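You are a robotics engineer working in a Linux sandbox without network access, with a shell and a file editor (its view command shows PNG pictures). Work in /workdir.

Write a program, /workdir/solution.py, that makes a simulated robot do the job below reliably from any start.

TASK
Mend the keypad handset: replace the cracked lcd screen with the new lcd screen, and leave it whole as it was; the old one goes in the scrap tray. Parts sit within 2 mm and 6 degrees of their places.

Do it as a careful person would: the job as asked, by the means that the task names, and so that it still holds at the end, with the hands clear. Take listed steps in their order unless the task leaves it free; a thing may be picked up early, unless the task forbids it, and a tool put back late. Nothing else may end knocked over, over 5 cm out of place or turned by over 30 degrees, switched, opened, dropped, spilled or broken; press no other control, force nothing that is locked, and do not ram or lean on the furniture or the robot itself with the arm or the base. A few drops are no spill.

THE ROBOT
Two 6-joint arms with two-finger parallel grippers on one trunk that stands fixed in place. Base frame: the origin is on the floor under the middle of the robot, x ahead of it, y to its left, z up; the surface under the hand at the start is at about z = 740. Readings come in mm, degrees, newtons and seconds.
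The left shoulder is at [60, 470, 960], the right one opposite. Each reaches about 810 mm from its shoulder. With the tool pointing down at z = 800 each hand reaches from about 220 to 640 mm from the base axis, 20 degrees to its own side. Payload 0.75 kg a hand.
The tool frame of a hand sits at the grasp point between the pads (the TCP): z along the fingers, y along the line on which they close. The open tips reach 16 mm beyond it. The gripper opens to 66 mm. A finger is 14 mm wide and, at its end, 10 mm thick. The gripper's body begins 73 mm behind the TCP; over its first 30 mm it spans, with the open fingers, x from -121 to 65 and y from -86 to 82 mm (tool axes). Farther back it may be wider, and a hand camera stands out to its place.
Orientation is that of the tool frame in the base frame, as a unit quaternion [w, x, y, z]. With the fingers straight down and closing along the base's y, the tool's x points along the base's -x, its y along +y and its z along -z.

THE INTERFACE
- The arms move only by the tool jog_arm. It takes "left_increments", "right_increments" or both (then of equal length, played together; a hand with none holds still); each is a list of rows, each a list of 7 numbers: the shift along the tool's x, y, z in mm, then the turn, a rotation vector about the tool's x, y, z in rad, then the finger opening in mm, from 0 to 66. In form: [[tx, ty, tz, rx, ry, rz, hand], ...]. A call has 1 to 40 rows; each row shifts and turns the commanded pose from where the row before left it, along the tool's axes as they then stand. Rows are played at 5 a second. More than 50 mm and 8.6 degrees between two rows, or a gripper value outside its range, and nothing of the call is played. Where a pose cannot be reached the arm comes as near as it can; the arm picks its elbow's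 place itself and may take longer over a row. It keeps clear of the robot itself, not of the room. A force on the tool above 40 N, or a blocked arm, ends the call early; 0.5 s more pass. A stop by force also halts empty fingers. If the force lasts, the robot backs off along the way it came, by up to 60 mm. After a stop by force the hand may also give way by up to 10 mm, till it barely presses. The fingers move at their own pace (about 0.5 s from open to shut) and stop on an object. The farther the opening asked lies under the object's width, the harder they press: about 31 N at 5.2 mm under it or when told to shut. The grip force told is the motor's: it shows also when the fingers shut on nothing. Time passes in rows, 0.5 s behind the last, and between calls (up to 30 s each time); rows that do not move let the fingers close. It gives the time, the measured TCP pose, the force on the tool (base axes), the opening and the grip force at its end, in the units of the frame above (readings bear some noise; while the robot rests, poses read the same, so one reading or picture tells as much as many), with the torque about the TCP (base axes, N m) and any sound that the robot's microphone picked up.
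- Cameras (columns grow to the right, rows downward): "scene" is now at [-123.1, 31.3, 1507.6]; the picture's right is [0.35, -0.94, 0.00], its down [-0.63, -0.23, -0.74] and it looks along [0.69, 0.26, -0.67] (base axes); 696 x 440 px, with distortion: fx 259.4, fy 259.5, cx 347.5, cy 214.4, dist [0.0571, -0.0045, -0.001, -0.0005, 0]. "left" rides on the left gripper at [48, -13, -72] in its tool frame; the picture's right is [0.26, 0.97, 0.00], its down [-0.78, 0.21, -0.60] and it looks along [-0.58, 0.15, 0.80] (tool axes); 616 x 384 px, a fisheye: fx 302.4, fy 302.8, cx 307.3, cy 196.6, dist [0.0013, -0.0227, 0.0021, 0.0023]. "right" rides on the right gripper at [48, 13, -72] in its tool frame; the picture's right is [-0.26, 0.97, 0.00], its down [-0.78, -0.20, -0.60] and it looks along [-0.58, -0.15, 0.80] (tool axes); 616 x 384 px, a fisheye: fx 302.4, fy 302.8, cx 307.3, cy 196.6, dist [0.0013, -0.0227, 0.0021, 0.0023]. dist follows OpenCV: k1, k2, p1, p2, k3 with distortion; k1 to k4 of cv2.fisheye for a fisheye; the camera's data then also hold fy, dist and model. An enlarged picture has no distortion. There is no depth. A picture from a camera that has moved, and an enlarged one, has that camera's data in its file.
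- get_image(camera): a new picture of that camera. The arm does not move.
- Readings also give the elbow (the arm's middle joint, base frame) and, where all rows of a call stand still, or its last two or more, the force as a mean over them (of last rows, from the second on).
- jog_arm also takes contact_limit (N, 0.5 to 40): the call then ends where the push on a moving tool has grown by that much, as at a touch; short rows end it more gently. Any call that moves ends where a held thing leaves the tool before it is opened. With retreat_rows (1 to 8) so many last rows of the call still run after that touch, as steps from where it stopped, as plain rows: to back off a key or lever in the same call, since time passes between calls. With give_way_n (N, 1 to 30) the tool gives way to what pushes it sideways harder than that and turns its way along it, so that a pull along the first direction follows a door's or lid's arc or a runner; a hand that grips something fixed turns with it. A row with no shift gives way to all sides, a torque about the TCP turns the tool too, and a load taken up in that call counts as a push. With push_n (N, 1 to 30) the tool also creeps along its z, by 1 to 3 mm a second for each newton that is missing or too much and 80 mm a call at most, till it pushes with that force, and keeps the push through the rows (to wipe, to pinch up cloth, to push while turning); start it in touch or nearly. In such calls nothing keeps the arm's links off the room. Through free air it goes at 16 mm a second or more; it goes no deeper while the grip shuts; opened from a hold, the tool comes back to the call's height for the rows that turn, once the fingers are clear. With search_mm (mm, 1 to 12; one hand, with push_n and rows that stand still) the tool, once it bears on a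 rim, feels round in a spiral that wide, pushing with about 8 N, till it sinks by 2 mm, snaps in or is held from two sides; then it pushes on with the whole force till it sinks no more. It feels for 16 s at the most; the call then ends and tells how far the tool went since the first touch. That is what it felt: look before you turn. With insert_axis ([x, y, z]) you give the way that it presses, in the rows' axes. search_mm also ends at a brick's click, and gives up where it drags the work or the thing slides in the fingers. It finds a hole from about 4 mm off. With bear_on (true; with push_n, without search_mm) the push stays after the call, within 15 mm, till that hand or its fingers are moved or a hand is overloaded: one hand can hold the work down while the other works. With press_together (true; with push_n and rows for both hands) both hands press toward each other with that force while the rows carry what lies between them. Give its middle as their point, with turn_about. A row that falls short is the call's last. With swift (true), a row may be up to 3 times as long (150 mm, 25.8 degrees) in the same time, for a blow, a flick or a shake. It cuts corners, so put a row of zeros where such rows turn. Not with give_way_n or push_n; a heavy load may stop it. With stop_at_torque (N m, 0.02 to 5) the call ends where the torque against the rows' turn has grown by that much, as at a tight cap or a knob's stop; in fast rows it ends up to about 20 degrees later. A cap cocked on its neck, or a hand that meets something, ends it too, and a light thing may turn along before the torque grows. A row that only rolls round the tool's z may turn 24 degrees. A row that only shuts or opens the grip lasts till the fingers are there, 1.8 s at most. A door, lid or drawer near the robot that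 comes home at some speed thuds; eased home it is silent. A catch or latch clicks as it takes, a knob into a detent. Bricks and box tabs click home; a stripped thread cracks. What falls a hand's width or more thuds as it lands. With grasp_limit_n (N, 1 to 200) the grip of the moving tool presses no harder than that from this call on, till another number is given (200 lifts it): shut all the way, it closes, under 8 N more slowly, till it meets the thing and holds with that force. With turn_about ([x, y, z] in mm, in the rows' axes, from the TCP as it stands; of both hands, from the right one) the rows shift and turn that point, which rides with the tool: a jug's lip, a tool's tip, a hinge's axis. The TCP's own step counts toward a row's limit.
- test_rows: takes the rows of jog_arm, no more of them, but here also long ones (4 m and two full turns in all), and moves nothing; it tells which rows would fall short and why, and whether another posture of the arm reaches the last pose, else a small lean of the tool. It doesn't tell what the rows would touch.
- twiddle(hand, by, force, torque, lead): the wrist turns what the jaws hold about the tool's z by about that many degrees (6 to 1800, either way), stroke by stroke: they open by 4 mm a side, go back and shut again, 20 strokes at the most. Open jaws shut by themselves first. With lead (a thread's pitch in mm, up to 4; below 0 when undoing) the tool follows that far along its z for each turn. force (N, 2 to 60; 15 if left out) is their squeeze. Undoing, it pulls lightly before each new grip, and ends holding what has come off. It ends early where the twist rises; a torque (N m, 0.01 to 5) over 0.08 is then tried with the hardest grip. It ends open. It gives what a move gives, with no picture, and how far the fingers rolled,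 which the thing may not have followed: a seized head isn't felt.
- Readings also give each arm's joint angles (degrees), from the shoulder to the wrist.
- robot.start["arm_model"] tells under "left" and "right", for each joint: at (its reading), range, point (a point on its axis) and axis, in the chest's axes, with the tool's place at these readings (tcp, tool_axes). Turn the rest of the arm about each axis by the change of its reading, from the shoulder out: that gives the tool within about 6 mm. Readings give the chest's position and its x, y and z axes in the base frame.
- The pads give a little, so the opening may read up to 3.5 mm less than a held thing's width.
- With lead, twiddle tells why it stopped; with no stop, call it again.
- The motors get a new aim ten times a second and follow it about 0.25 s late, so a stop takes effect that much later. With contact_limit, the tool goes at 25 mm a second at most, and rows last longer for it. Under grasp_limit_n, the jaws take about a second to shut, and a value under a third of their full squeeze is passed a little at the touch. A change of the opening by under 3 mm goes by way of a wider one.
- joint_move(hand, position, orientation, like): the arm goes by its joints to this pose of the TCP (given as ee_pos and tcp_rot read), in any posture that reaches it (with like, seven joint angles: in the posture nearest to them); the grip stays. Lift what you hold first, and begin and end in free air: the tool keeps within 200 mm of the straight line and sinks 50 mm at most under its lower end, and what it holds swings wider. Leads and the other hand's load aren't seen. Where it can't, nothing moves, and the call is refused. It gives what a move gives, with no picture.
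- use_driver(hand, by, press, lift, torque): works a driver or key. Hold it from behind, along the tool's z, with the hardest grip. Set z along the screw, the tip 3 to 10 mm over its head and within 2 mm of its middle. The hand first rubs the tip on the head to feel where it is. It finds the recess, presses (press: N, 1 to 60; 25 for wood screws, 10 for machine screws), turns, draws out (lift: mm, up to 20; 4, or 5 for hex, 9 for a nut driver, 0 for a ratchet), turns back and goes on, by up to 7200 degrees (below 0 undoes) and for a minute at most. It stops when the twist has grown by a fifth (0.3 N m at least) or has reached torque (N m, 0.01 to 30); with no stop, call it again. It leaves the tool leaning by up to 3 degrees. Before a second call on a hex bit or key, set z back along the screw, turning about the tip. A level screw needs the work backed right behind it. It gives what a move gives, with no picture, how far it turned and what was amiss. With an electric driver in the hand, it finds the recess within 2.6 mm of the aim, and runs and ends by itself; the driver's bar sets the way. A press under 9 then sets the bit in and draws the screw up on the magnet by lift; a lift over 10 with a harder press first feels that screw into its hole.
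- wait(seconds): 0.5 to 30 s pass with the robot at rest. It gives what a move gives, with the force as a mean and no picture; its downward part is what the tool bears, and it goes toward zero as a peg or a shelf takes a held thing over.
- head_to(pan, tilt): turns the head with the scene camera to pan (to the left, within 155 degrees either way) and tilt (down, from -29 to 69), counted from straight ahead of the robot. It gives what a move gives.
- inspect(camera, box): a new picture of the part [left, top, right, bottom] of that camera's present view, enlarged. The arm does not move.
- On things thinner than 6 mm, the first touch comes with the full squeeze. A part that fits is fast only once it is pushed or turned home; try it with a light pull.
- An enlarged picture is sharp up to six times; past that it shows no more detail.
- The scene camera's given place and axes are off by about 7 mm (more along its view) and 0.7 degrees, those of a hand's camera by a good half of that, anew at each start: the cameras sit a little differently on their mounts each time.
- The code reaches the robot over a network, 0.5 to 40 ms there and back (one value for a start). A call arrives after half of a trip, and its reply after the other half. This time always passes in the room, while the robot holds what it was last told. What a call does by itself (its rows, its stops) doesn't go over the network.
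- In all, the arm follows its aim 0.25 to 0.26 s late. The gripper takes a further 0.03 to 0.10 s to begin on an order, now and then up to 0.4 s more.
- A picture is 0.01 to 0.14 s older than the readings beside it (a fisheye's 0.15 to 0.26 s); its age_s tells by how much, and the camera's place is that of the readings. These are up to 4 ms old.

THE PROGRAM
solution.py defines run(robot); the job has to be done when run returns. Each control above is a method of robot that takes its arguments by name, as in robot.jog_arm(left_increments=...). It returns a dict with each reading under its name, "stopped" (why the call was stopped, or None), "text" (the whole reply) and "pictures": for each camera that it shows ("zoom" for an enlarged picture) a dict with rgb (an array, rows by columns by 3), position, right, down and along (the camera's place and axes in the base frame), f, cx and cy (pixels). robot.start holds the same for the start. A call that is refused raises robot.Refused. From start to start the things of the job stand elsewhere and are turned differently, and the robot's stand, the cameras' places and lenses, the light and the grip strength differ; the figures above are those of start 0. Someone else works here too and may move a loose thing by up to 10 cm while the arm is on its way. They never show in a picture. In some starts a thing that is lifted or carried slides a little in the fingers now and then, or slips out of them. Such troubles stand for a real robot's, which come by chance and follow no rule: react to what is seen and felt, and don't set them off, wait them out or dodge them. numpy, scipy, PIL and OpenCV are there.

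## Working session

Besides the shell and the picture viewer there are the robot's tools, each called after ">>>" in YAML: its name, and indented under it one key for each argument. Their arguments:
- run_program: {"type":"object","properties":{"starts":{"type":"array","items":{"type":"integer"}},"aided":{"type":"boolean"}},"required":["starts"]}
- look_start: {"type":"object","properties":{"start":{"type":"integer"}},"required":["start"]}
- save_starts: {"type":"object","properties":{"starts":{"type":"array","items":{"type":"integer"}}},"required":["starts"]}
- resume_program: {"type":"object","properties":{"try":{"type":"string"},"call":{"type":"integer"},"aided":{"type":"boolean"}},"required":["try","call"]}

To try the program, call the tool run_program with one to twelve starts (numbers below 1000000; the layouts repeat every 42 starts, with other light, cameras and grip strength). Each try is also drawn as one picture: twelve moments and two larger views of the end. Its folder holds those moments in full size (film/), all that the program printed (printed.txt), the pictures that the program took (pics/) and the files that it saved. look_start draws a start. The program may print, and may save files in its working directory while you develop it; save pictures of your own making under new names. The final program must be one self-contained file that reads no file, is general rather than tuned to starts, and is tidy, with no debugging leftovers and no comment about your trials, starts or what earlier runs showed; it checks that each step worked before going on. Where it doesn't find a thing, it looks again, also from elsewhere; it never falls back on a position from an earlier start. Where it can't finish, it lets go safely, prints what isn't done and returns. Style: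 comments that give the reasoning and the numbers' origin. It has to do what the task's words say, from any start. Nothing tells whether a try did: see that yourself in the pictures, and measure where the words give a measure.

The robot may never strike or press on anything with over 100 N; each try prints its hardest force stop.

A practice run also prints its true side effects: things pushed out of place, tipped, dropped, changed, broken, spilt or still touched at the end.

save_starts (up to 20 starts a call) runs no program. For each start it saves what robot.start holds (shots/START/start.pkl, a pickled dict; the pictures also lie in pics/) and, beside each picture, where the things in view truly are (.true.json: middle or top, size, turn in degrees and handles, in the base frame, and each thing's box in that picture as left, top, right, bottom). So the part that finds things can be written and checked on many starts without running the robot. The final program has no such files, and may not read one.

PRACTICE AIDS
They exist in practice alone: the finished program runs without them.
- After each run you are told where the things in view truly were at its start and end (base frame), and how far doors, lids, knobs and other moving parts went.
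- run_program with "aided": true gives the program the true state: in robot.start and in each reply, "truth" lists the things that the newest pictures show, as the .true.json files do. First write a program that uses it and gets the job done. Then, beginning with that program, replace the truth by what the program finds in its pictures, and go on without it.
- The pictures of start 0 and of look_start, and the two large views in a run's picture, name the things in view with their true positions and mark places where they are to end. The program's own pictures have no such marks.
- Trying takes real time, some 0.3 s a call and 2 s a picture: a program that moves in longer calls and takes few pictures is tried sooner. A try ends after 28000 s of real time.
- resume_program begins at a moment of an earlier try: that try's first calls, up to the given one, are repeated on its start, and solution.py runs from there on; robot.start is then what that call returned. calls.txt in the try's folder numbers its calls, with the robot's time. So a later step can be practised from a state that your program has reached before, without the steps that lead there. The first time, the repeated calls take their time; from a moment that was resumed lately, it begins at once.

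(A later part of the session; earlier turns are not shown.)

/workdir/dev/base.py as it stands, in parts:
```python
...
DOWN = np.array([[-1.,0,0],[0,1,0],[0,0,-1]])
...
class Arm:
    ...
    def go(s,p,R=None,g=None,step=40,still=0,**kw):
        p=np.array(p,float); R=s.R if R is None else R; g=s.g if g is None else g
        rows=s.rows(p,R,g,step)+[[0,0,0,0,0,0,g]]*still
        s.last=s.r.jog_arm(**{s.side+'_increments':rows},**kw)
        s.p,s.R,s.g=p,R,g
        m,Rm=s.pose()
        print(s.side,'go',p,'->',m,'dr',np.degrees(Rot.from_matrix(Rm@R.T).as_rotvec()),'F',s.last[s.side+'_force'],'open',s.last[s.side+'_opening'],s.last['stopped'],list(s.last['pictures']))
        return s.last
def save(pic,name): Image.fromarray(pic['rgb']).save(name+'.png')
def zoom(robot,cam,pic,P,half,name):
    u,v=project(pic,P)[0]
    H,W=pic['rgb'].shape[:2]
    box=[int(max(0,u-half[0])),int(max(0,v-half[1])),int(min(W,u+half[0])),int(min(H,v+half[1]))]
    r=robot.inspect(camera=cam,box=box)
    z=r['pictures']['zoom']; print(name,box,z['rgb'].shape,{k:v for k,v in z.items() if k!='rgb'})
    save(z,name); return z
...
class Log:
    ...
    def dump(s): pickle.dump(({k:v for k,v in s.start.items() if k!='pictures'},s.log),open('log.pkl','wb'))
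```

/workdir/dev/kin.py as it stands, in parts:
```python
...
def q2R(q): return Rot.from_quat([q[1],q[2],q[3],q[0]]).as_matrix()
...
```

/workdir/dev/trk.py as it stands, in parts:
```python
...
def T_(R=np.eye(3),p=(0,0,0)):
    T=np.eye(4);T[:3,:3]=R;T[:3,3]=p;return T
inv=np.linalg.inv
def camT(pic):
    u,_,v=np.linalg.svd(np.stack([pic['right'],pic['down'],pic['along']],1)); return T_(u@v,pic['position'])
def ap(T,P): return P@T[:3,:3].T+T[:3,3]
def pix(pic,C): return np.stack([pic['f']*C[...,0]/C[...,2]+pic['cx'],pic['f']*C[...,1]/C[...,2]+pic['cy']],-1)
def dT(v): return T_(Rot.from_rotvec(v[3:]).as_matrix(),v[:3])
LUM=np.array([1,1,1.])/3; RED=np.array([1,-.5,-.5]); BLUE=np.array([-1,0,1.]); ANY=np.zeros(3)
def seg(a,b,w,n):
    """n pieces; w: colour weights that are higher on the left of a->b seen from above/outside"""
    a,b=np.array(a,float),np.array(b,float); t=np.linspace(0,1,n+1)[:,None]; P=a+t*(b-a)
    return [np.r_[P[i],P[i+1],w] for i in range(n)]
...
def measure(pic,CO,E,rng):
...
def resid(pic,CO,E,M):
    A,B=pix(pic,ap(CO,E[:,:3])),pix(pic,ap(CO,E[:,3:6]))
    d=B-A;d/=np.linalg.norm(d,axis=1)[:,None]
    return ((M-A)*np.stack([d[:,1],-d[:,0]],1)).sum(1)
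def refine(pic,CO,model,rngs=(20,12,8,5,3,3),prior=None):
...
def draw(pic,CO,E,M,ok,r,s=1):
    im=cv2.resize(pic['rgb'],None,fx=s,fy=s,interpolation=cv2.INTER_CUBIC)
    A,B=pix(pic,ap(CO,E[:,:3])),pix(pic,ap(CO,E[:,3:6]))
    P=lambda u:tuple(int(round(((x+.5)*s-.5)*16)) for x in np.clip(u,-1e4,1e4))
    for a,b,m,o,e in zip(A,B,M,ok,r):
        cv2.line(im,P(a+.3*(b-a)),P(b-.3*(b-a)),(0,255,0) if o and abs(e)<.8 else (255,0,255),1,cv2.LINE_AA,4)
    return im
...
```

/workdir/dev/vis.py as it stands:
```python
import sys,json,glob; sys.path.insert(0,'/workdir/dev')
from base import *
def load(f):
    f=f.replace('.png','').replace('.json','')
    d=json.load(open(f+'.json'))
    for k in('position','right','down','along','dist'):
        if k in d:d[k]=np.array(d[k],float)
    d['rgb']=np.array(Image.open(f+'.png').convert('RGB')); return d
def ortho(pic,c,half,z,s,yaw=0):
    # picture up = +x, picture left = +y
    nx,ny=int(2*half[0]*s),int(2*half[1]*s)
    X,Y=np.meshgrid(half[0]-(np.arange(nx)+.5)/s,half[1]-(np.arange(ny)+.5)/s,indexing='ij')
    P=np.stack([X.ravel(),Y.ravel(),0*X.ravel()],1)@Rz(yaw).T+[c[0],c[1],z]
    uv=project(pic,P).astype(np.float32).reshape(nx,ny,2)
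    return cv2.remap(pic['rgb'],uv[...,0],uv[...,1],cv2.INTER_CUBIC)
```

View /tmp/m.png

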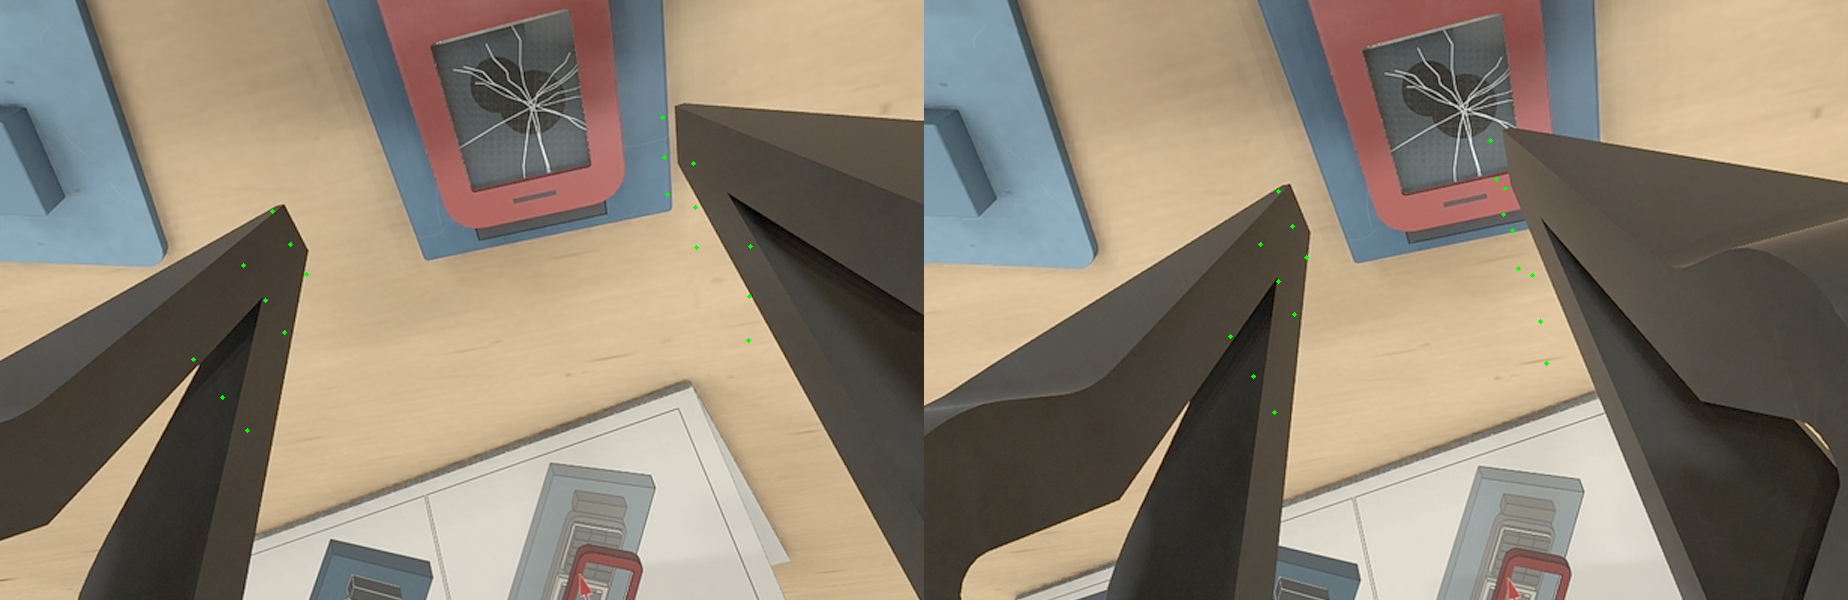

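```bash
cd /workdir; cat > dev/ba2.py <<'EOF'
import sys; sys.path.insert(0,'/workdir/dev')
from trk import *
fs=sorted(glob.glob('/workdir/runs/003_start2/pics/*zoom.png'))[1:5]
pics=[load(f) for f in fs]; gs=[66,50.2,36,20.1]
RC=np.array([[-0.26,0.97,0],[-0.78,-0.20,-0.60],[-0.58,-0.15,0.80]]).T
u,_,v=np.linalg.svd(RC);TC=T_(u@v,[48,13,-72]);CT0=inv(TC)
par=dict(xt=5,a=.2,t0=1,b=.3,dg=0,c=0)
def lines(p,g,s):
    y=g/2+p['dg'];h=40
    A=np.array([p['xt'],s*y,16]);B=np.array([-p['xt'],s*y,16]);O=np.array([p['xt'],s*(y+p['t0']),16])
    return dict(tip=(A,B),far=(B,B+h*np.array([-p['a'],s*p['c'],-1])),outer=(O,O+h*np.array([p['a'],s*p['b'],-1])),near=(A,A+h*np.array([p['a'],s*p['c'],-1])))
cl=[(0,-1,'tip',284,205),(0,-1,'near',284,205),(0,-1,'tip',307,249),(0,-1,'far',307,249),(0,-1,'far',249,600),(0,-1,'outer',0,360),(0,-1,'outer',277,207),(0,-1,'near',75,393),
(0,1,'tip',677,104),(0,1,'near',677,104),(0,1,'tip',679,162),(0,1,'far',679,162),(0,1,'far',920,595),(0,1,'outer',920,121),(0,1,'outer',686,103),(0,1,'near',920,211),
(2,-1,'tip',1290,185),(2,-1,'near',1290,185),(2,-1,'tip',1309,232),(2,-1,'far',1309,232),(2,-1,'far',1279,600),(2,-1,'outer',924,406),(2,1,'near',1503,128),(2,1,'tip',1503,128),(2,1,'far',1690,600),(2,1,'outer',1848,183)]
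keys=list(par)
def f(v):
    q=dict(zip(keys,v));C=CT0@dT(v[len(keys):]);o=[]
    for i,s,n,x,y in cl:
        a,b=lines(q,gs[i],s)[n]
        o.append(resid(pics[i],C,np.r_[a,b][None],np.array([[(x-924*(i>0))/1.5,(y+100)/1.5]]))[0])
    return np.r_[o,v[-3:]*20,v[4]*2,v[5]*50]
s=least_squares(f,np.r_[list(par.values()),np.zeros(6)]);print(s.x,s.fun)
def model(p,g):
    o=[]
    for s in(-1,1):
        L=lines(p,g,s)
        for n,k,lo,hi in(('tip',3,.15,.85),('far',10,.05,1),('outer',8,.05,.7)):
            a,b=L[n];a,b=a+lo*(b-a),a+hi*(b-a)
            o+=seg(a,b,LUM*s*(-1 if n=='outer' else 1)*-1,k)
    return np.array(o)
v=s.x
for rng in(4,3,3):
    D=[measure(p,CT0@dT(v[6:]),model(dict(zip(keys,v)),g),rng) for p,g in zip(pics,gs)]
    def f(v):
        return np.concatenate([resid(p,CT0@dT(v[6:]),model(dict(zip(keys,v)),g),d[0])[d[2]] for p,g,d in zip(pics,gs,D)]+[v[-3:]*2,[v[4]*.2,v[5]*5]])
    s=least_squares(f,v,loss='cauchy',f_scale=.4);v=s.x
    print(dict(zip(keys,np.round(v,4))),v[6:9],np.degrees(v[9:]),np.median(abs(s.fun)),len(s.fun))
print(np.sqrt(np.diag(inv(s.jac.T@s.jac)))*.15*100)
C=CT0@dT(v[6:]);print(inv(C))
ims=[]
for p,g,d in zip(pics,gs,D):
    E=model(dict(zip(keys,v)),g);ims.append(draw(p,C,E,d[0],d[2],resid(p,C,E,d[0]))[100:450])
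Image.fromarray(np.vstack([np.hstack(ims[:2]),np.hstack(ims[2:])])).save('/tmp/m.png')
EOF
python3 dev/ba2.py
```

```text
[4.95 0.27 1.6  0.5  0.32 0.08 1.39 2.75 1.42 0.02 0.08 0.01] [ 0.23  1.09 -0.57 -0.05  0.84 -1.38  1.55  2.14 -0.34  1.98  0.15  0.03 -0.6   0.7   1.2   1.   -0.1   0.82 -0.87 -0.16 -0.85 -2.28 -0.03 -1.86  1.29 -2.81
  0.36  1.51  0.15  0.63  4.24]
{'xt': np.float64(4.9283), 'a': np.float64(0.2773), 't0': np.float64(2.3609), 'b': np.float64(0.441), 'dg': np.float64(-0.1454), 'c': np.float64(0.0964)} [1.84 2.17 0.72] [ 0.13  3.83 -0.39] 0.13207088709791392 173
{'xt': np.float64(4.9101), 'a': np.float64(0.2793), 't0': np.float64(2.4519), 'b': np.float64(0.4413), 'dg': np.float64(-0.1829), 'c': np.float64(0.0982)} [1.86 2.17 0.6 ] [ 0.11  3.94 -0.4 ] 0.12595476062918826 172
{'xt': np.float64(4.9082), 'a': np.float64(0.2796), 't0': np.float64(2.4673), 'b': np.float64(0.4402), 'dg': np.float64(-0.1844), 'c': np.float64(0.0983)} [1.86 2.17 0.59] [ 0.11  3.93 -0.4 ] 0.12155229878925672 172
[ 3.28  0.19 13.27  0.74  2.21  0.11  2.37  0.9   8.36  0.05  0.21  0.04]
[[ -0.26  -0.73  -0.63  50.94]
 [  0.97  -0.21  -0.16  11.03]
 [ -0.02  -0.65   0.76 -69.28]
 [  0.     0.     0.     1.  ]]
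```

View /tmp/m.png

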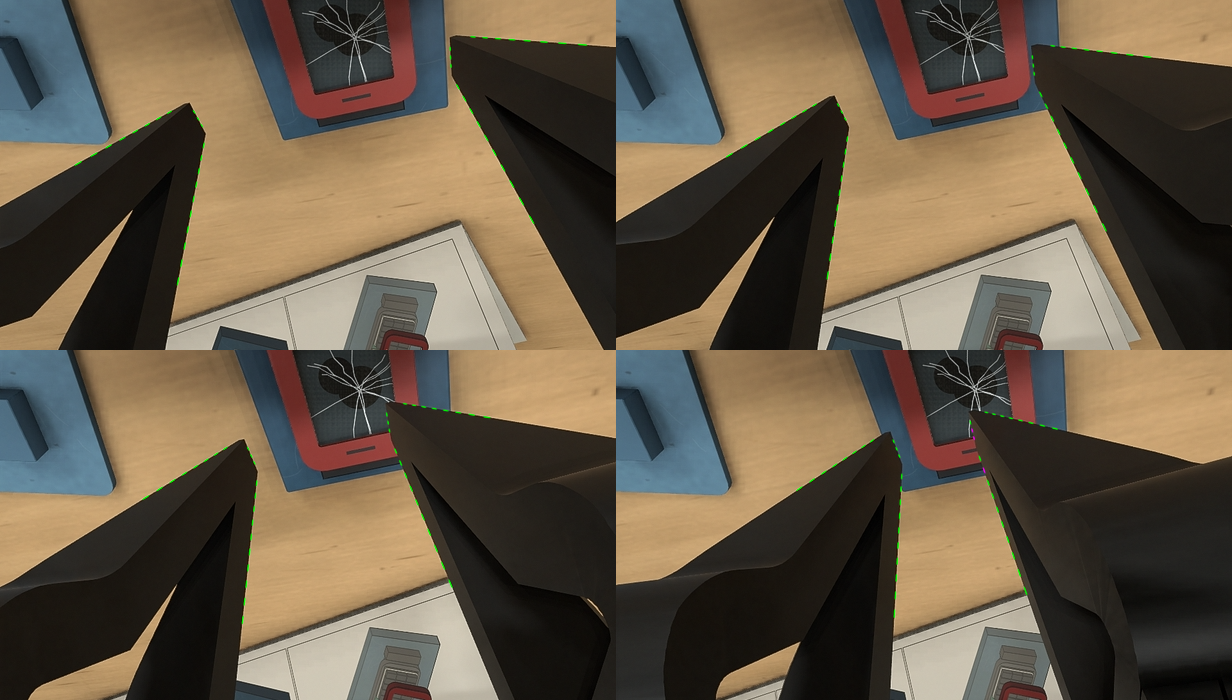

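```bash
cd /workdir; cat dev/base.py > solution.py; cat >> solution.py <<'EOF'
def run(robot):
    robot=Log(robot)
    L,R=Arm(robot,'left'),Arm(robot,'right')
    L.go([330,330,1000],DOWN)
    p0=np.array([380,-50,830.])
    R.go(p0+[0,0,30],DOWN)
    R.go(p0,DOWN)
    def show(t,r): print('#',t,r['time'],r['right_ee_pos'],r['right_joint angles'],r['right_force'],r['right_opening'])
    for i in range(8): show('wait',robot.wait(seconds=.5))
    for i in range(8): show('still',R.go(p0))
    for g in [56,46,36,46,56,66,40,66]:
        show('grip',R.go(p0,g=g))
        show('wait',robot.wait(seconds=.5))
    for g in [62,58,54,50]:
        show('grip',R.go(p0,g=g))
    for i in range(4):
        show('pic',robot.get_image(camera='right')|{}) if False else None
        robot.inspect(camera='right',box=[170,0,470,280]); show('wait',robot.wait(seconds=.5))
    for k in range(1,21): show('down',R.go(p0-[0,0,k]))
    robot.dump()
EOF
```

```text
(no output)
```

>>> run_program:
  starts: [2]

```text
start 2: the program ran to its end; ended at 59 s after 67 calls; force stops 0; side effects: none; picture: runs/004_start2/film.png
truly, at the start (base frame, mm): new lcd screen middle [298.0, -186.0, 755.0], turned -107.0 degrees; keypad phone middle [365.0, -50.0, 767.0], turned -90.0 degrees; keypad middle [337.0, -50.0, 774.0], turned -90.0 degrees; screen bezel middle [389.0, -50.0, 773.0], turned -90.0 degrees; phone front middle [365.0, -50.0, 772.0], turned -90.0 degrees; cracked lcd screen middle [389.0, -50.0, 772.0], turned -90.0 degrees; scrap top [403.0, 137.0, 744.0], turned -127.0 degrees; spare screen board middle [332.0, -225.0, 750.0], turned -107.0 degrees; scrap tray middle [403.0, 137.0, 751.0], turned -127.0 degrees; phone holder middle [365.0, -50.0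, 753.0], turned -90.0 degrees; keypad phone leaflet middle [700.0, -173.0, 873.0], turned -73.0 degrees; pressure plate middle [465.0, -533.0, 757.0], turned -90.0 degrees; replacement screen middle [305.0, -533.0, 754.0], turned -90.0 degrees; phone board middle [385.0, -625.0, 746.0], turned -90.0 degrees; foam pad middle [465.0, -625.0, 755.0], turned -90.0 degrees; purple phone middle [305.0, -625.0, 757.0], turned -90.0 degrees
truly, at the end (base frame, mm): new lcd screen middle [298.0, -186.0, 755.0], turned -107.0 degrees; keypad phone middle [365.0, -50.0, 767.0], turned -90.0 degrees; keypad middle [337.0, -50.0, 774.0], turned -90.0 degrees; screen bezel middle [389.0, -50.0, 773.0], turned -90.0 degrees; phone front middle [365.0, -50.0, 772.0], turned -90.0 degrees; cracked lcd screen middle [389.0, -50.0, 772.0], turned -90.0 degrees; scrap top [403.0, 137.0, 744.0], turned -127.0 degrees; phone holder middle [365.0, -50.0, 753.0], turned -90.0 degrees; scrap tray middle [403.0, 137.0, 751.0], turned -127.0 degrees; spare screen board middle [332.0, -225.0, 750.0], turned -107.0 degrees; folded blue t-shirt middle [405.0, 546.0, 769.0], turned -89.0 degrees; folded blue t-shirt middle [411.0, 538.0, 749.0], turned -91.0 degrees; keypad phone leaflet middle [700.0, -173.0, 873.0], turned -73.0 degrees
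 -0.6, 67.8, 52.9] [0.1, 0.9, 3.0] 50.0
right go [380. -50. 821.] -> [383.8 -49.4 826. ] dr [ 0.23 -0.92 -0.11] F [1.4, 2.4, 2.7] open 50.0 None []
# down 50.4 [383.8, -49.4, 826.0] [52.6, 43.5, 0.0, 68.2, -0.6, 67.7, 52.9] [1.4, 2.4, 2.7] 50.0
right go [380. -50. 820.] -> [383.8 -49.3 824.9] dr [ 0.23 -0.92 -0.11] F [0.3, 0.9, 3.1] open 50.0 None []
# down 51.2 [383.8, -49.3, 824.9] [52.6, 43.6, 0.0, 68.2, -0.6, 67.5, 52.9] [0.3, 0.9, 3.1] 50.0
right go [380. -50. 819.] -> [383.7 -48.9 823.9] dr [ 0.23 -0.92 -0.11] F [2.2, 0.6, 2.9] open 50.0 None []
# down 51.9 [383.7, -48.9, 823.9] [52.6, 43.7, 0.0, 68.2, -0.6, 67.4, 52.9] [2.2, 0.6, 2.9] 50.0
right go [380. -50. 818.] -> [384.  -49.1 822.7] dr [ 0.23 -0.92 -0.11] F [0.7, 2.1, 3.3] open 50.0 None []
# down 52.7 [384.0, -49.1, 822.7] [52.6, 43.8, 0.0, 68.2, -0.6, 67.3, 52.9] [0.7, 2.1, 3.3] 50.0
right go [380. -50. 817.] -> [383.9 -49.  821.7] dr [ 0.23 -0.92 -0.11] F [1.1, 1.0, 2.2] open 50.0 None []
# down 53.4 [383.9, -49.0, 821.7] [52.6, 43.9, 0.0, 68.3, -0.6, 67.1, 52.9] [1.1, 1.0, 2.2] 50.0
right go [380. -50. 816.] -> [384.  -49.  820.7] dr [ 0.23 -0.92 -0.11] F [2.4, 0.9, 2.1] open 50.0 None []
# down 54.1 [384.0, -49.0, 820.7] [52.6, 44.0, 0.0, 68.3, -0.6, 67.0, 52.9] [2.4, 0.9, 2.1] 50.0
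right go [380. -50. 815.] -> [384.  -49.1 820.1] dr [ 0.23 -0.92 -0.11] F [1.8, 1.0, 2.7] open 50.0 None []
# down 54.9 [384.0, -49.1, 820.1] [52.6, 44.1, 0.0, 68.3, -0.6, 66.9, 52.9] [1.8, 1.0, 2.7] 50.0
right go [380. -50. 814.] -> [383.9 -48.9 818.8] dr [ 0.23 -0.92 -0.11] F [0.4, 1.4, 3.4] open 50.0 None []
# down 55.6 [383.9, -48.9, 818.8] [52.6, 44.2, 0.0, 68.3, -0.6, 66.8, 52.9] [0.4, 1.4, 3.4] 50.0
right go [380. -50. 813.] -> [384.  -49.  818.1] dr [ 0.23 -0.92 -0.11] F [1.1, 1.6, 2.0] open 50.0 None []
# down 56.4 [384.0, -49.0, 818.1] [52.6, 44.3, 0.0, 68.4, -0.6, 66.7, 52.9] [1.1, 1.6, 2.0] 50.0
right go [380. -50. 812.] -> [384.2 -48.8 817. ] dr [ 0.23 -0.92 -0.11] F [0.9, 1.3, 2.7] open 50.0 None []
# down 57.1 [384.2, -48.8, 817.0] [52.6, 44.4, 0.0, 68.4, -0.6, 66.6, 52.9] [0.9, 1.3, 2.7] 50.0
right go [380. -50. 811.] -> [384.  -48.8 816.2] dr [ 0.23 -0.92 -0.11] F [1.6, 1.0, 3.7] open 50.0 None []
# down 57.9 [384.0, -48.8, 816.2] [52.6, 44.5, 0.0, 68.4, -0.6, 66.4, 52.9] [1.6, 1.0, 3.7] 50.0
right go [380. -50. 810.] -> [383.7 -49.4 813.9] dr [ 0.23 -0.8  -0.11] F [1.3, 1.9, 3.5] open 50.0 None []
# down 58.6 [383.7, -49.4, 813.9] [52.6, 44.6, 0.0, 68.7, -0.6, 66.1, 52.9] [1.3, 1.9, 3.5] 50.0
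```

```bash
cd /workdir; grep '^#' runs/004_start2/printed.txt
```

```text
# wait 5.5 [383.6, -49.4, 833.6] [52.6, 43.1, 0.0, 67.4, -0.6, 69.2, 52.8] [1.4, 2.0, 3.1] 66.0
# wait 6.5 [383.5, -49.5, 833.3] [52.6, 43.1, 0.0, 67.4, -0.6, 69.2, 52.9] [0.9, 0.7, 2.6] 66.0
# wait 7.5 [383.4, -49.6, 833.1] [52.6, 43.1, 0.0, 67.4, -0.6, 69.2, 52.9] [0.4, 0.8, 3.2] 66.0
# wait 8.6 [383.3, -50.0, 832.8] [52.6, 43.2, 0.0, 67.5, -0.6, 69.2, 52.9] [0.8, 0.5, 2.3] 66.0
# wait 9.6 [383.3, -50.1, 832.6] [52.6, 43.2, 0.0, 67.5, -0.6, 69.2, 52.9] [0.0, 1.4, 2.1] 66.0
# wait 10.6 [383.2, -50.2, 832.4] [52.6, 43.2, 0.0, 67.5, -0.6, 69.2, 52.9] [-0.8, -0.6, 2.5] 66.0
# wait 11.7 [383.1, -50.0, 832.1] [52.6, 43.2, 0.0, 67.5, -0.6, 69.2, 52.9] [-1.1, -3.2, 1.8] 66.0
# wait 12.7 [383.1, -50.1, 832.0] [52.6, 43.2, 0.0, 67.5, -0.6, 69.2, 52.9] [-2.3, -2.6, 1.6] 66.0
# still 13.4 [383.1, -50.1, 831.9] [52.6, 43.2, 0.0, 67.5, -0.6, 69.2, 52.9] [-1.7, -3.2, 2.2] 66.0
# still 14.2 [383.1, -50.1, 831.7] [52.6, 43.2, 0.0, 67.5, -0.6, 69.2, 52.9] [-1.8, -2.5, 1.7] 66.0
# still 14.9 [383.0, -50.2, 831.6] [52.6, 43.2, 0.0, 67.5, -0.6, 69.2, 52.9] [-1.5, -3.5, 2.3] 66.0
# still 15.7 [383.1, -50.4, 831.5] [52.6, 43.2, 0.0, 67.5, -0.6, 69.2, 52.9] [-1.5, -1.9, 2.1] 66.0
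# still 16.4 [383.1, -50.4, 831.4] [52.6, 43.3, 0.0, 67.5, -0.6, 69.2, 52.9] [-1.8, -2.5, 2.2] 66.0
# still 17.1 [383.1, -50.4, 831.3] [52.6, 43.3, 0.0, 67.5, -0.6, 69.2, 52.9] [-2.2, -2.5, 1.6] 66.0
# still 17.9 [383.0, -50.5, 831.2] [52.6, 43.3, 0.0, 67.5, -0.6, 69.2, 52.9] [-1.1, -3.6, 2.5] 66.0
# still 18.6 [383.0, -50.5, 831.2] [52.6, 43.3, 0.0, 67.5, -0.6, 69.2, 52.9] [-1.0, -2.5, 0.7] 66.0
# grip 19.6 [383.1, -50.5, 831.0] [52.6, 43.3, 0.0, 67.6, -0.6, 69.1, 52.9] [0.6, 0.2, 2.0] 55.9
# wait 20.6 [382.9, -50.5, 830.8] [52.6, 43.3, 0.0, 67.6, -0.6, 69.1, 52.9] [0.5, 0.7, 1.3] 55.9
# grip 21.5 [382.9, -50.4, 830.7] [52.6, 43.3, 0.0, 67.6, -0.6, 69.1, 52.9] [1.1, 0.7, 1.9] 45.9
# wait 22.6 [382.9, -50.5, 830.5] [52.6, 43.3, 0.0, 67.6, -0.6, 69.1, 52.9] [0.9, 0.1, 1.4] 45.9
# grip 23.3 [382.8, -50.6, 830.4] [52.6, 43.3, 0.0, 67.6, -0.6, 69.1, 52.9] [0.8, 0.5, 1.1] 36.1
# wait 24.3 [382.8, -50.7, 830.3] [52.6, 43.3, 0.0, 67.6, -0.6, 69.1, 52.9] [0.8, 0.4, 0.7] 36.1
# grip 25.3 [382.9, -50.7, 830.2] [52.6, 43.3, 0.0, 67.6, -0.6, 69.1, 52.9] [0.1, 0.0, 1.8] 46.1
# wait 26.3 [382.9, -50.8, 830.1] [52.6, 43.3, 0.0, 67.7, -0.6, 69.1, 52.9] [0.1, -0.3, 1.1] 46.1
# grip 27.2 [382.7, -51.0, 830.0] [52.6, 43.4, 0.0, 67.7, -0.6, 69.2, 52.9] [-2.0, -5.0, 0.4] 56.1
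# wait 28.3 [382.8, -51.0, 830.0] [52.6, 43.4, 0.0, 67.6, -0.6, 69.2, 52.9] [-3.6, -4.3, 0.4] 56.1
# grip 30.1 [383.4, -50.2, 829.7] [52.6, 43.4, 0.0, 67.7, -0.6, 68.8, 52.9] [5.0, 5.9, -0.1] 66.2
# wait 31.1 [383.3, -50.3, 829.7] [52.6, 43.4, 0.0, 67.7, -0.6, 68.8, 52.9] [3.7, 5.5, 1.3] 66.2
# grip 32.0 [382.7, -51.1, 829.7] [52.6, 43.4, 0.0, 67.7, -0.6, 69.1, 52.9] [1.3, 2.2, 0.4] 40.0
# wait 33.1 [382.7, -51.1, 829.7] [52.6, 43.4, 0.0, 67.7, -0.6, 69.1, 52.9] [-0.4, -0.3, -0.6] 40.0
# grip 34.0 [382.9, -50.8, 829.7] [52.6, 43.4, 0.0, 67.7, -0.6, 69.0, 52.9] [2.0, 1.9, 0.8] 65.8
# wait 35.0 [382.9, -50.8, 829.7] [52.6, 43.4, 0.0, 67.7, -0.6, 68.9, 52.9] [0.3, 2.4, 0.5] 65.8
# grip 36.0 [383.0, -50.5, 829.6] [52.6, 43.4, 0.0, 67.7, -0.6, 68.8, 52.9] [0.9, 1.6, 0.5] 62.1
# grip 37.2 [382.0, -51.8, 830.0] [52.6, 43.4, 0.0, 67.7, -0.6, 69.4, 52.9] [-4.3, -5.4, 0.6] 58.1
# grip 38.2 [382.0, -51.7, 830.0] [52.6, 43.4, 0.0, 67.7, -0.6, 69.4, 52.9] [-4.9, -5.6, 0.4] 54.1
# grip 39.4 [382.2, -51.5, 830.1] [52.6, 43.4, 0.0, 67.6, -0.6, 69.4, 52.9] [-4.0, -5.7, 0.4] 50.0
# wait 40.5 [382.3, -51.4, 830.2] [52.6, 43.4, 0.0, 67.6, -0.6, 69.4, 52.9] [-4.2, -4.3, 0.3] 50.0
# wait 41.6 [382.4, -51.3, 830.2] [52.6, 43.4, 0.0, 67.6, -0.6, 69.4, 52.9] [-3.5, -5.3, 0.0] 50.0
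# wait 42.7 [382.5, -50.9, 830.2] [52.6, 43.4, 0.0, 67.6, -0.6, 69.3, 52.9] [0.9, -0.3, 1.6] 50.0
# wait 43.7 [382.5, -50.9, 830.1] [52.6, 43.4, 0.0, 67.6, -0.6, 69.3, 52.9] [0.1, 0.6, 0.4] 50.0
# down 44.5 [383.3, -50.0, 829.9] [52.6, 43.4, 0.0, 67.6, -0.6, 68.8, 52.9] [2.6, 3.6, 1.8] 50.0
# down 45.2 [383.1, -50.4, 828.6] [52.6, 43.4, 0.0, 67.9, -0.6, 68.5, 52.9] [2.4, 4.0, 0.9] 50.0
# down 46.0 [383.4, -50.0, 828.5] [52.6, 43.4, 0.0, 67.9, -0.6, 68.4, 52.9] [2.2, 2.5, 1.8] 50.0
# down 46.7 [383.4, -50.0, 827.4] [52.6, 43.4, 0.0, 68.1, -0.6, 68.2, 52.9] [2.7, 2.4, 0.8] 50.0
# down 47.5 [383.5, -49.8, 827.2] [52.6, 43.4, 0.0, 68.1, -0.6, 68.1, 52.9] [2.0, 2.6, 2.1] 50.0
# down 48.2 [383.7, -49.5, 827.1] [52.6, 43.4, 0.0, 68.1, -0.6, 67.9, 52.9] [1.3, 1.4, 2.1] 50.0
# down 48.9 [383.6, -49.6, 826.9] [52.6, 43.4, 0.0, 68.1, -0.6, 67.9, 52.9] [1.1, 1.1, 2.8] 50.0
# down 49.7 [383.7, -49.5, 826.4] [52.6, 43.5, 0.0, 68.1, -0.6, 67.8, 52.9] [0.1, 0.9, 3.0] 50.0
# down 50.4 [383.8, -49.4, 826.0] [52.6, 43.5, 0.0, 68.2, -0.6, 67.7, 52.9] [1.4, 2.4, 2.7] 50.0
# down 51.2 [383.8, -49.3, 824.9] [52.6, 43.6, 0.0, 68.2, -0.6, 67.5, 52.9] [0.3, 0.9, 3.1] 50.0
# down 51.9 [383.7, -48.9, 823.9] [52.6, 43.7, 0.0, 68.2, -0.6, 67.4, 52.9] [2.2, 0.6, 2.9] 50.0
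# down 52.7 [384.0, -49.1, 822.7] [52.6, 43.8, 0.0, 68.2, -0.6, 67.3, 52.9] [0.7, 2.1, 3.3] 50.0
# down 53.4 [383.9, -49.0, 821.7] [52.6, 43.9, 0.0, 68.3, -0.6, 67.1, 52.9] [1.1, 1.0, 2.2] 50.0
# down 54.1 [384.0, -49.0, 820.7] [52.6, 44.0, 0.0, 68.3, -0.6, 67.0, 52.9] [2.4, 0.9, 2.1] 50.0
# down 54.9 [384.0, -49.1, 820.1] [52.6, 44.1, 0.0, 68.3, -0.6, 66.9, 52.9] [1.8, 1.0, 2.7] 50.0
# down 55.6 [383.9, -48.9, 818.8] [52.6, 44.2, 0.0, 68.3, -0.6, 66.8, 52.9] [0.4, 1.4, 3.4] 50.0
# down 56.4 [384.0, -49.0, 818.1] [52.6, 44.3, 0.0, 68.4, -0.6, 66.7, 52.9] [1.1, 1.6, 2.0] 50.0
# down 57.1 [384.2, -48.8, 817.0] [52.6, 44.4, 0.0, 68.4, -0.6, 66.6, 52.9] [0.9, 1.3, 2.7] 50.0
# down 57.9 [384.0, -48.8, 816.2] [52.6, 44.5, 0.0, 68.4, -0.6, 66.4, 52.9] [1.6, 1.0, 3.7] 50.0
# down 58.6 [383.7, -49.4, 813.9] [52.6, 44.6, 0.0, 68.7, -0.6, 66.1, 52.9] [1.3, 1.9, 3.5] 50.0
```

```bash
cd /workdir; python3 - <<'EOF'
s=open('dev/trk.py').read()
s=s.replace('''def pix(pic,C): return np.stack([pic['f']*C[...,0]/C[...,2]+pic['cx'],pic['f']*C[...,1]/C[...,2]+pic['cy']],-1)''','''def pix(pic,C):
    if pic.get('model')=='fisheye':
        r=np.hypot(C[...,0],C[...,1]);th=np.arctan2(r,C[...,2]);k=pic['dist']
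        d=th*(1+k[0]*th**2+k[1]*th**4+k[2]*th**6+k[3]*th**8)/np.maximum(r,1e-9)
    else: d=1/C[...,2]
    return np.stack([pic['f']*C[...,0]*d+pic['cx'],pic.get('fy',pic['f'])*C[...,1]*d+pic['cy']],-1)''')
open('dev/trk.py','w').write(s)
EOF
cat > dev/ba3.py <<'EOF'
import sys; sys.path.insert(0,'/workdir/dev')
from trk import *
par=dict(xt=4.91,a=.28,t0=2.46,b=.44,dg=-.18,c=.098)
def lines(p,g,s):
    y=g/2+p['dg'];h=40
    A=np.array([p['xt'],s*y,16]);B=np.array([-p['xt'],s*y,16]);O=np.array([p['xt'],s*(y+p['t0']),16])
    return dict(tip=(A,B),far=(B,B+h*np.array([-p['a'],s*p['c'],-1])),outer=(O,O+h*np.array([p['a'],s*p['b'],-1])))
def model(p,g):
    o=[]
    for s in(-1,1):
        L=lines(p,g,s)
        for n,k,lo,hi in(('tip',3,.15,.85),('far',10,.05,1),('outer',8,.05,.7)):
            a,b=L[n];a,b=a+lo*(b-a),a+hi*(b-a)
            o+=seg(a,b,LUM*s*(-1 if n=='outer' else 1)*-1,k)
    return np.array(o)
out=[]
for s in range(20):
    st=pickle.load(open(f'/workdir/shots/{s}/start.pkl','rb'))
    for side in('left','right'):
        p=st['pictures'][side];Tt=T_(q2R(st[side+'_tcp_rot']),st[side+'_ee_pos']);CT0=inv(camT(p))@Tt
        E=model(par,st[side+'_opening'])
        best=None
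        for dx in(-3,0,3):
          for dy in(-3,0,3):
            C=CT0@dT(np.array([dx+1.8,dy,0,0,.068,0]))
            o=refine(p,C,lambda e:E,(10,6,4,3,2));n=(o[3]&(abs(o[4])<.5)).sum()
            if best is None or n>best[0]:best=n,o
            if n>36:break
          if best[0]>36:break
        D=inv(CT0)@best[1][0]@T_(p=(0,0,16));v=np.r_[D[:3,3],np.degrees(Rot.from_matrix(D[:3,:3]).as_rotvec()),best[0]];out.append(v)
        if s<3:print(s,side,v,inv(CT0)[:3].ravel())
out=np.array(out);good=out[:,6]>=32
for k in(0,1):
    o=out[k::2][good[k::2]];print(len(o),o.mean(0),o.std(0))
EOF
time python3 dev/ba3.py
```

```text
0 left [ 8.35 -3.8  14.44  0.27  4.16  0.47 40.  ] [  0.26  -0.78  -0.58  48.53   0.97   0.21   0.15 -13.98   0.    -0.6    0.8  -72.29]
0 right [ 4.28 -2.34 14.15  0.08  4.61 -0.16 40.  ] [ -0.26  -0.78  -0.58  48.97   0.97  -0.21  -0.15  12.49  -0.    -0.6    0.8  -72.46]
1 left [ 4.74 -3.08 18.74  0.9   4.04  0.22 40.  ] [  0.26  -0.78  -0.58  47.74   0.97   0.21   0.15 -14.09   0.    -0.6    0.8  -72.55]
1 right [ 5.51  5.05 14.86  0.17  4.04 -0.17 41.  ] [ -0.26  -0.77  -0.58  48.83   0.97  -0.21  -0.15  12.47  -0.    -0.6    0.8  -72.11]
2 left [ 3.05 -0.65 14.17 -0.08  4.21  0.52 41.  ] [  0.25  -0.78  -0.58  48.97   0.97   0.21   0.15 -11.28   0.    -0.6    0.8  -72.53]
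2 right [ 3.61  2.21 16.2   0.19  4.17 -0.18 42.  ] [ -0.26  -0.78  -0.58  48.18   0.97  -0.2   -0.15  13.37   0.    -0.6    0.8  -72.28]
20 [ 4.99 -0.27 14.44  0.31  4.18  0.15 40.9 ] [2.71 1.98 2.14 0.3  0.28 0.25 1.22]
20 [ 3.11  0.45 14.8  -0.1   4.33 -0.02 40.95] [3.21 2.47 4.06 0.25 0.23 0.29 1.16]
real	0m19.703s
user	0m19.107s
sys	0m0.518s
```

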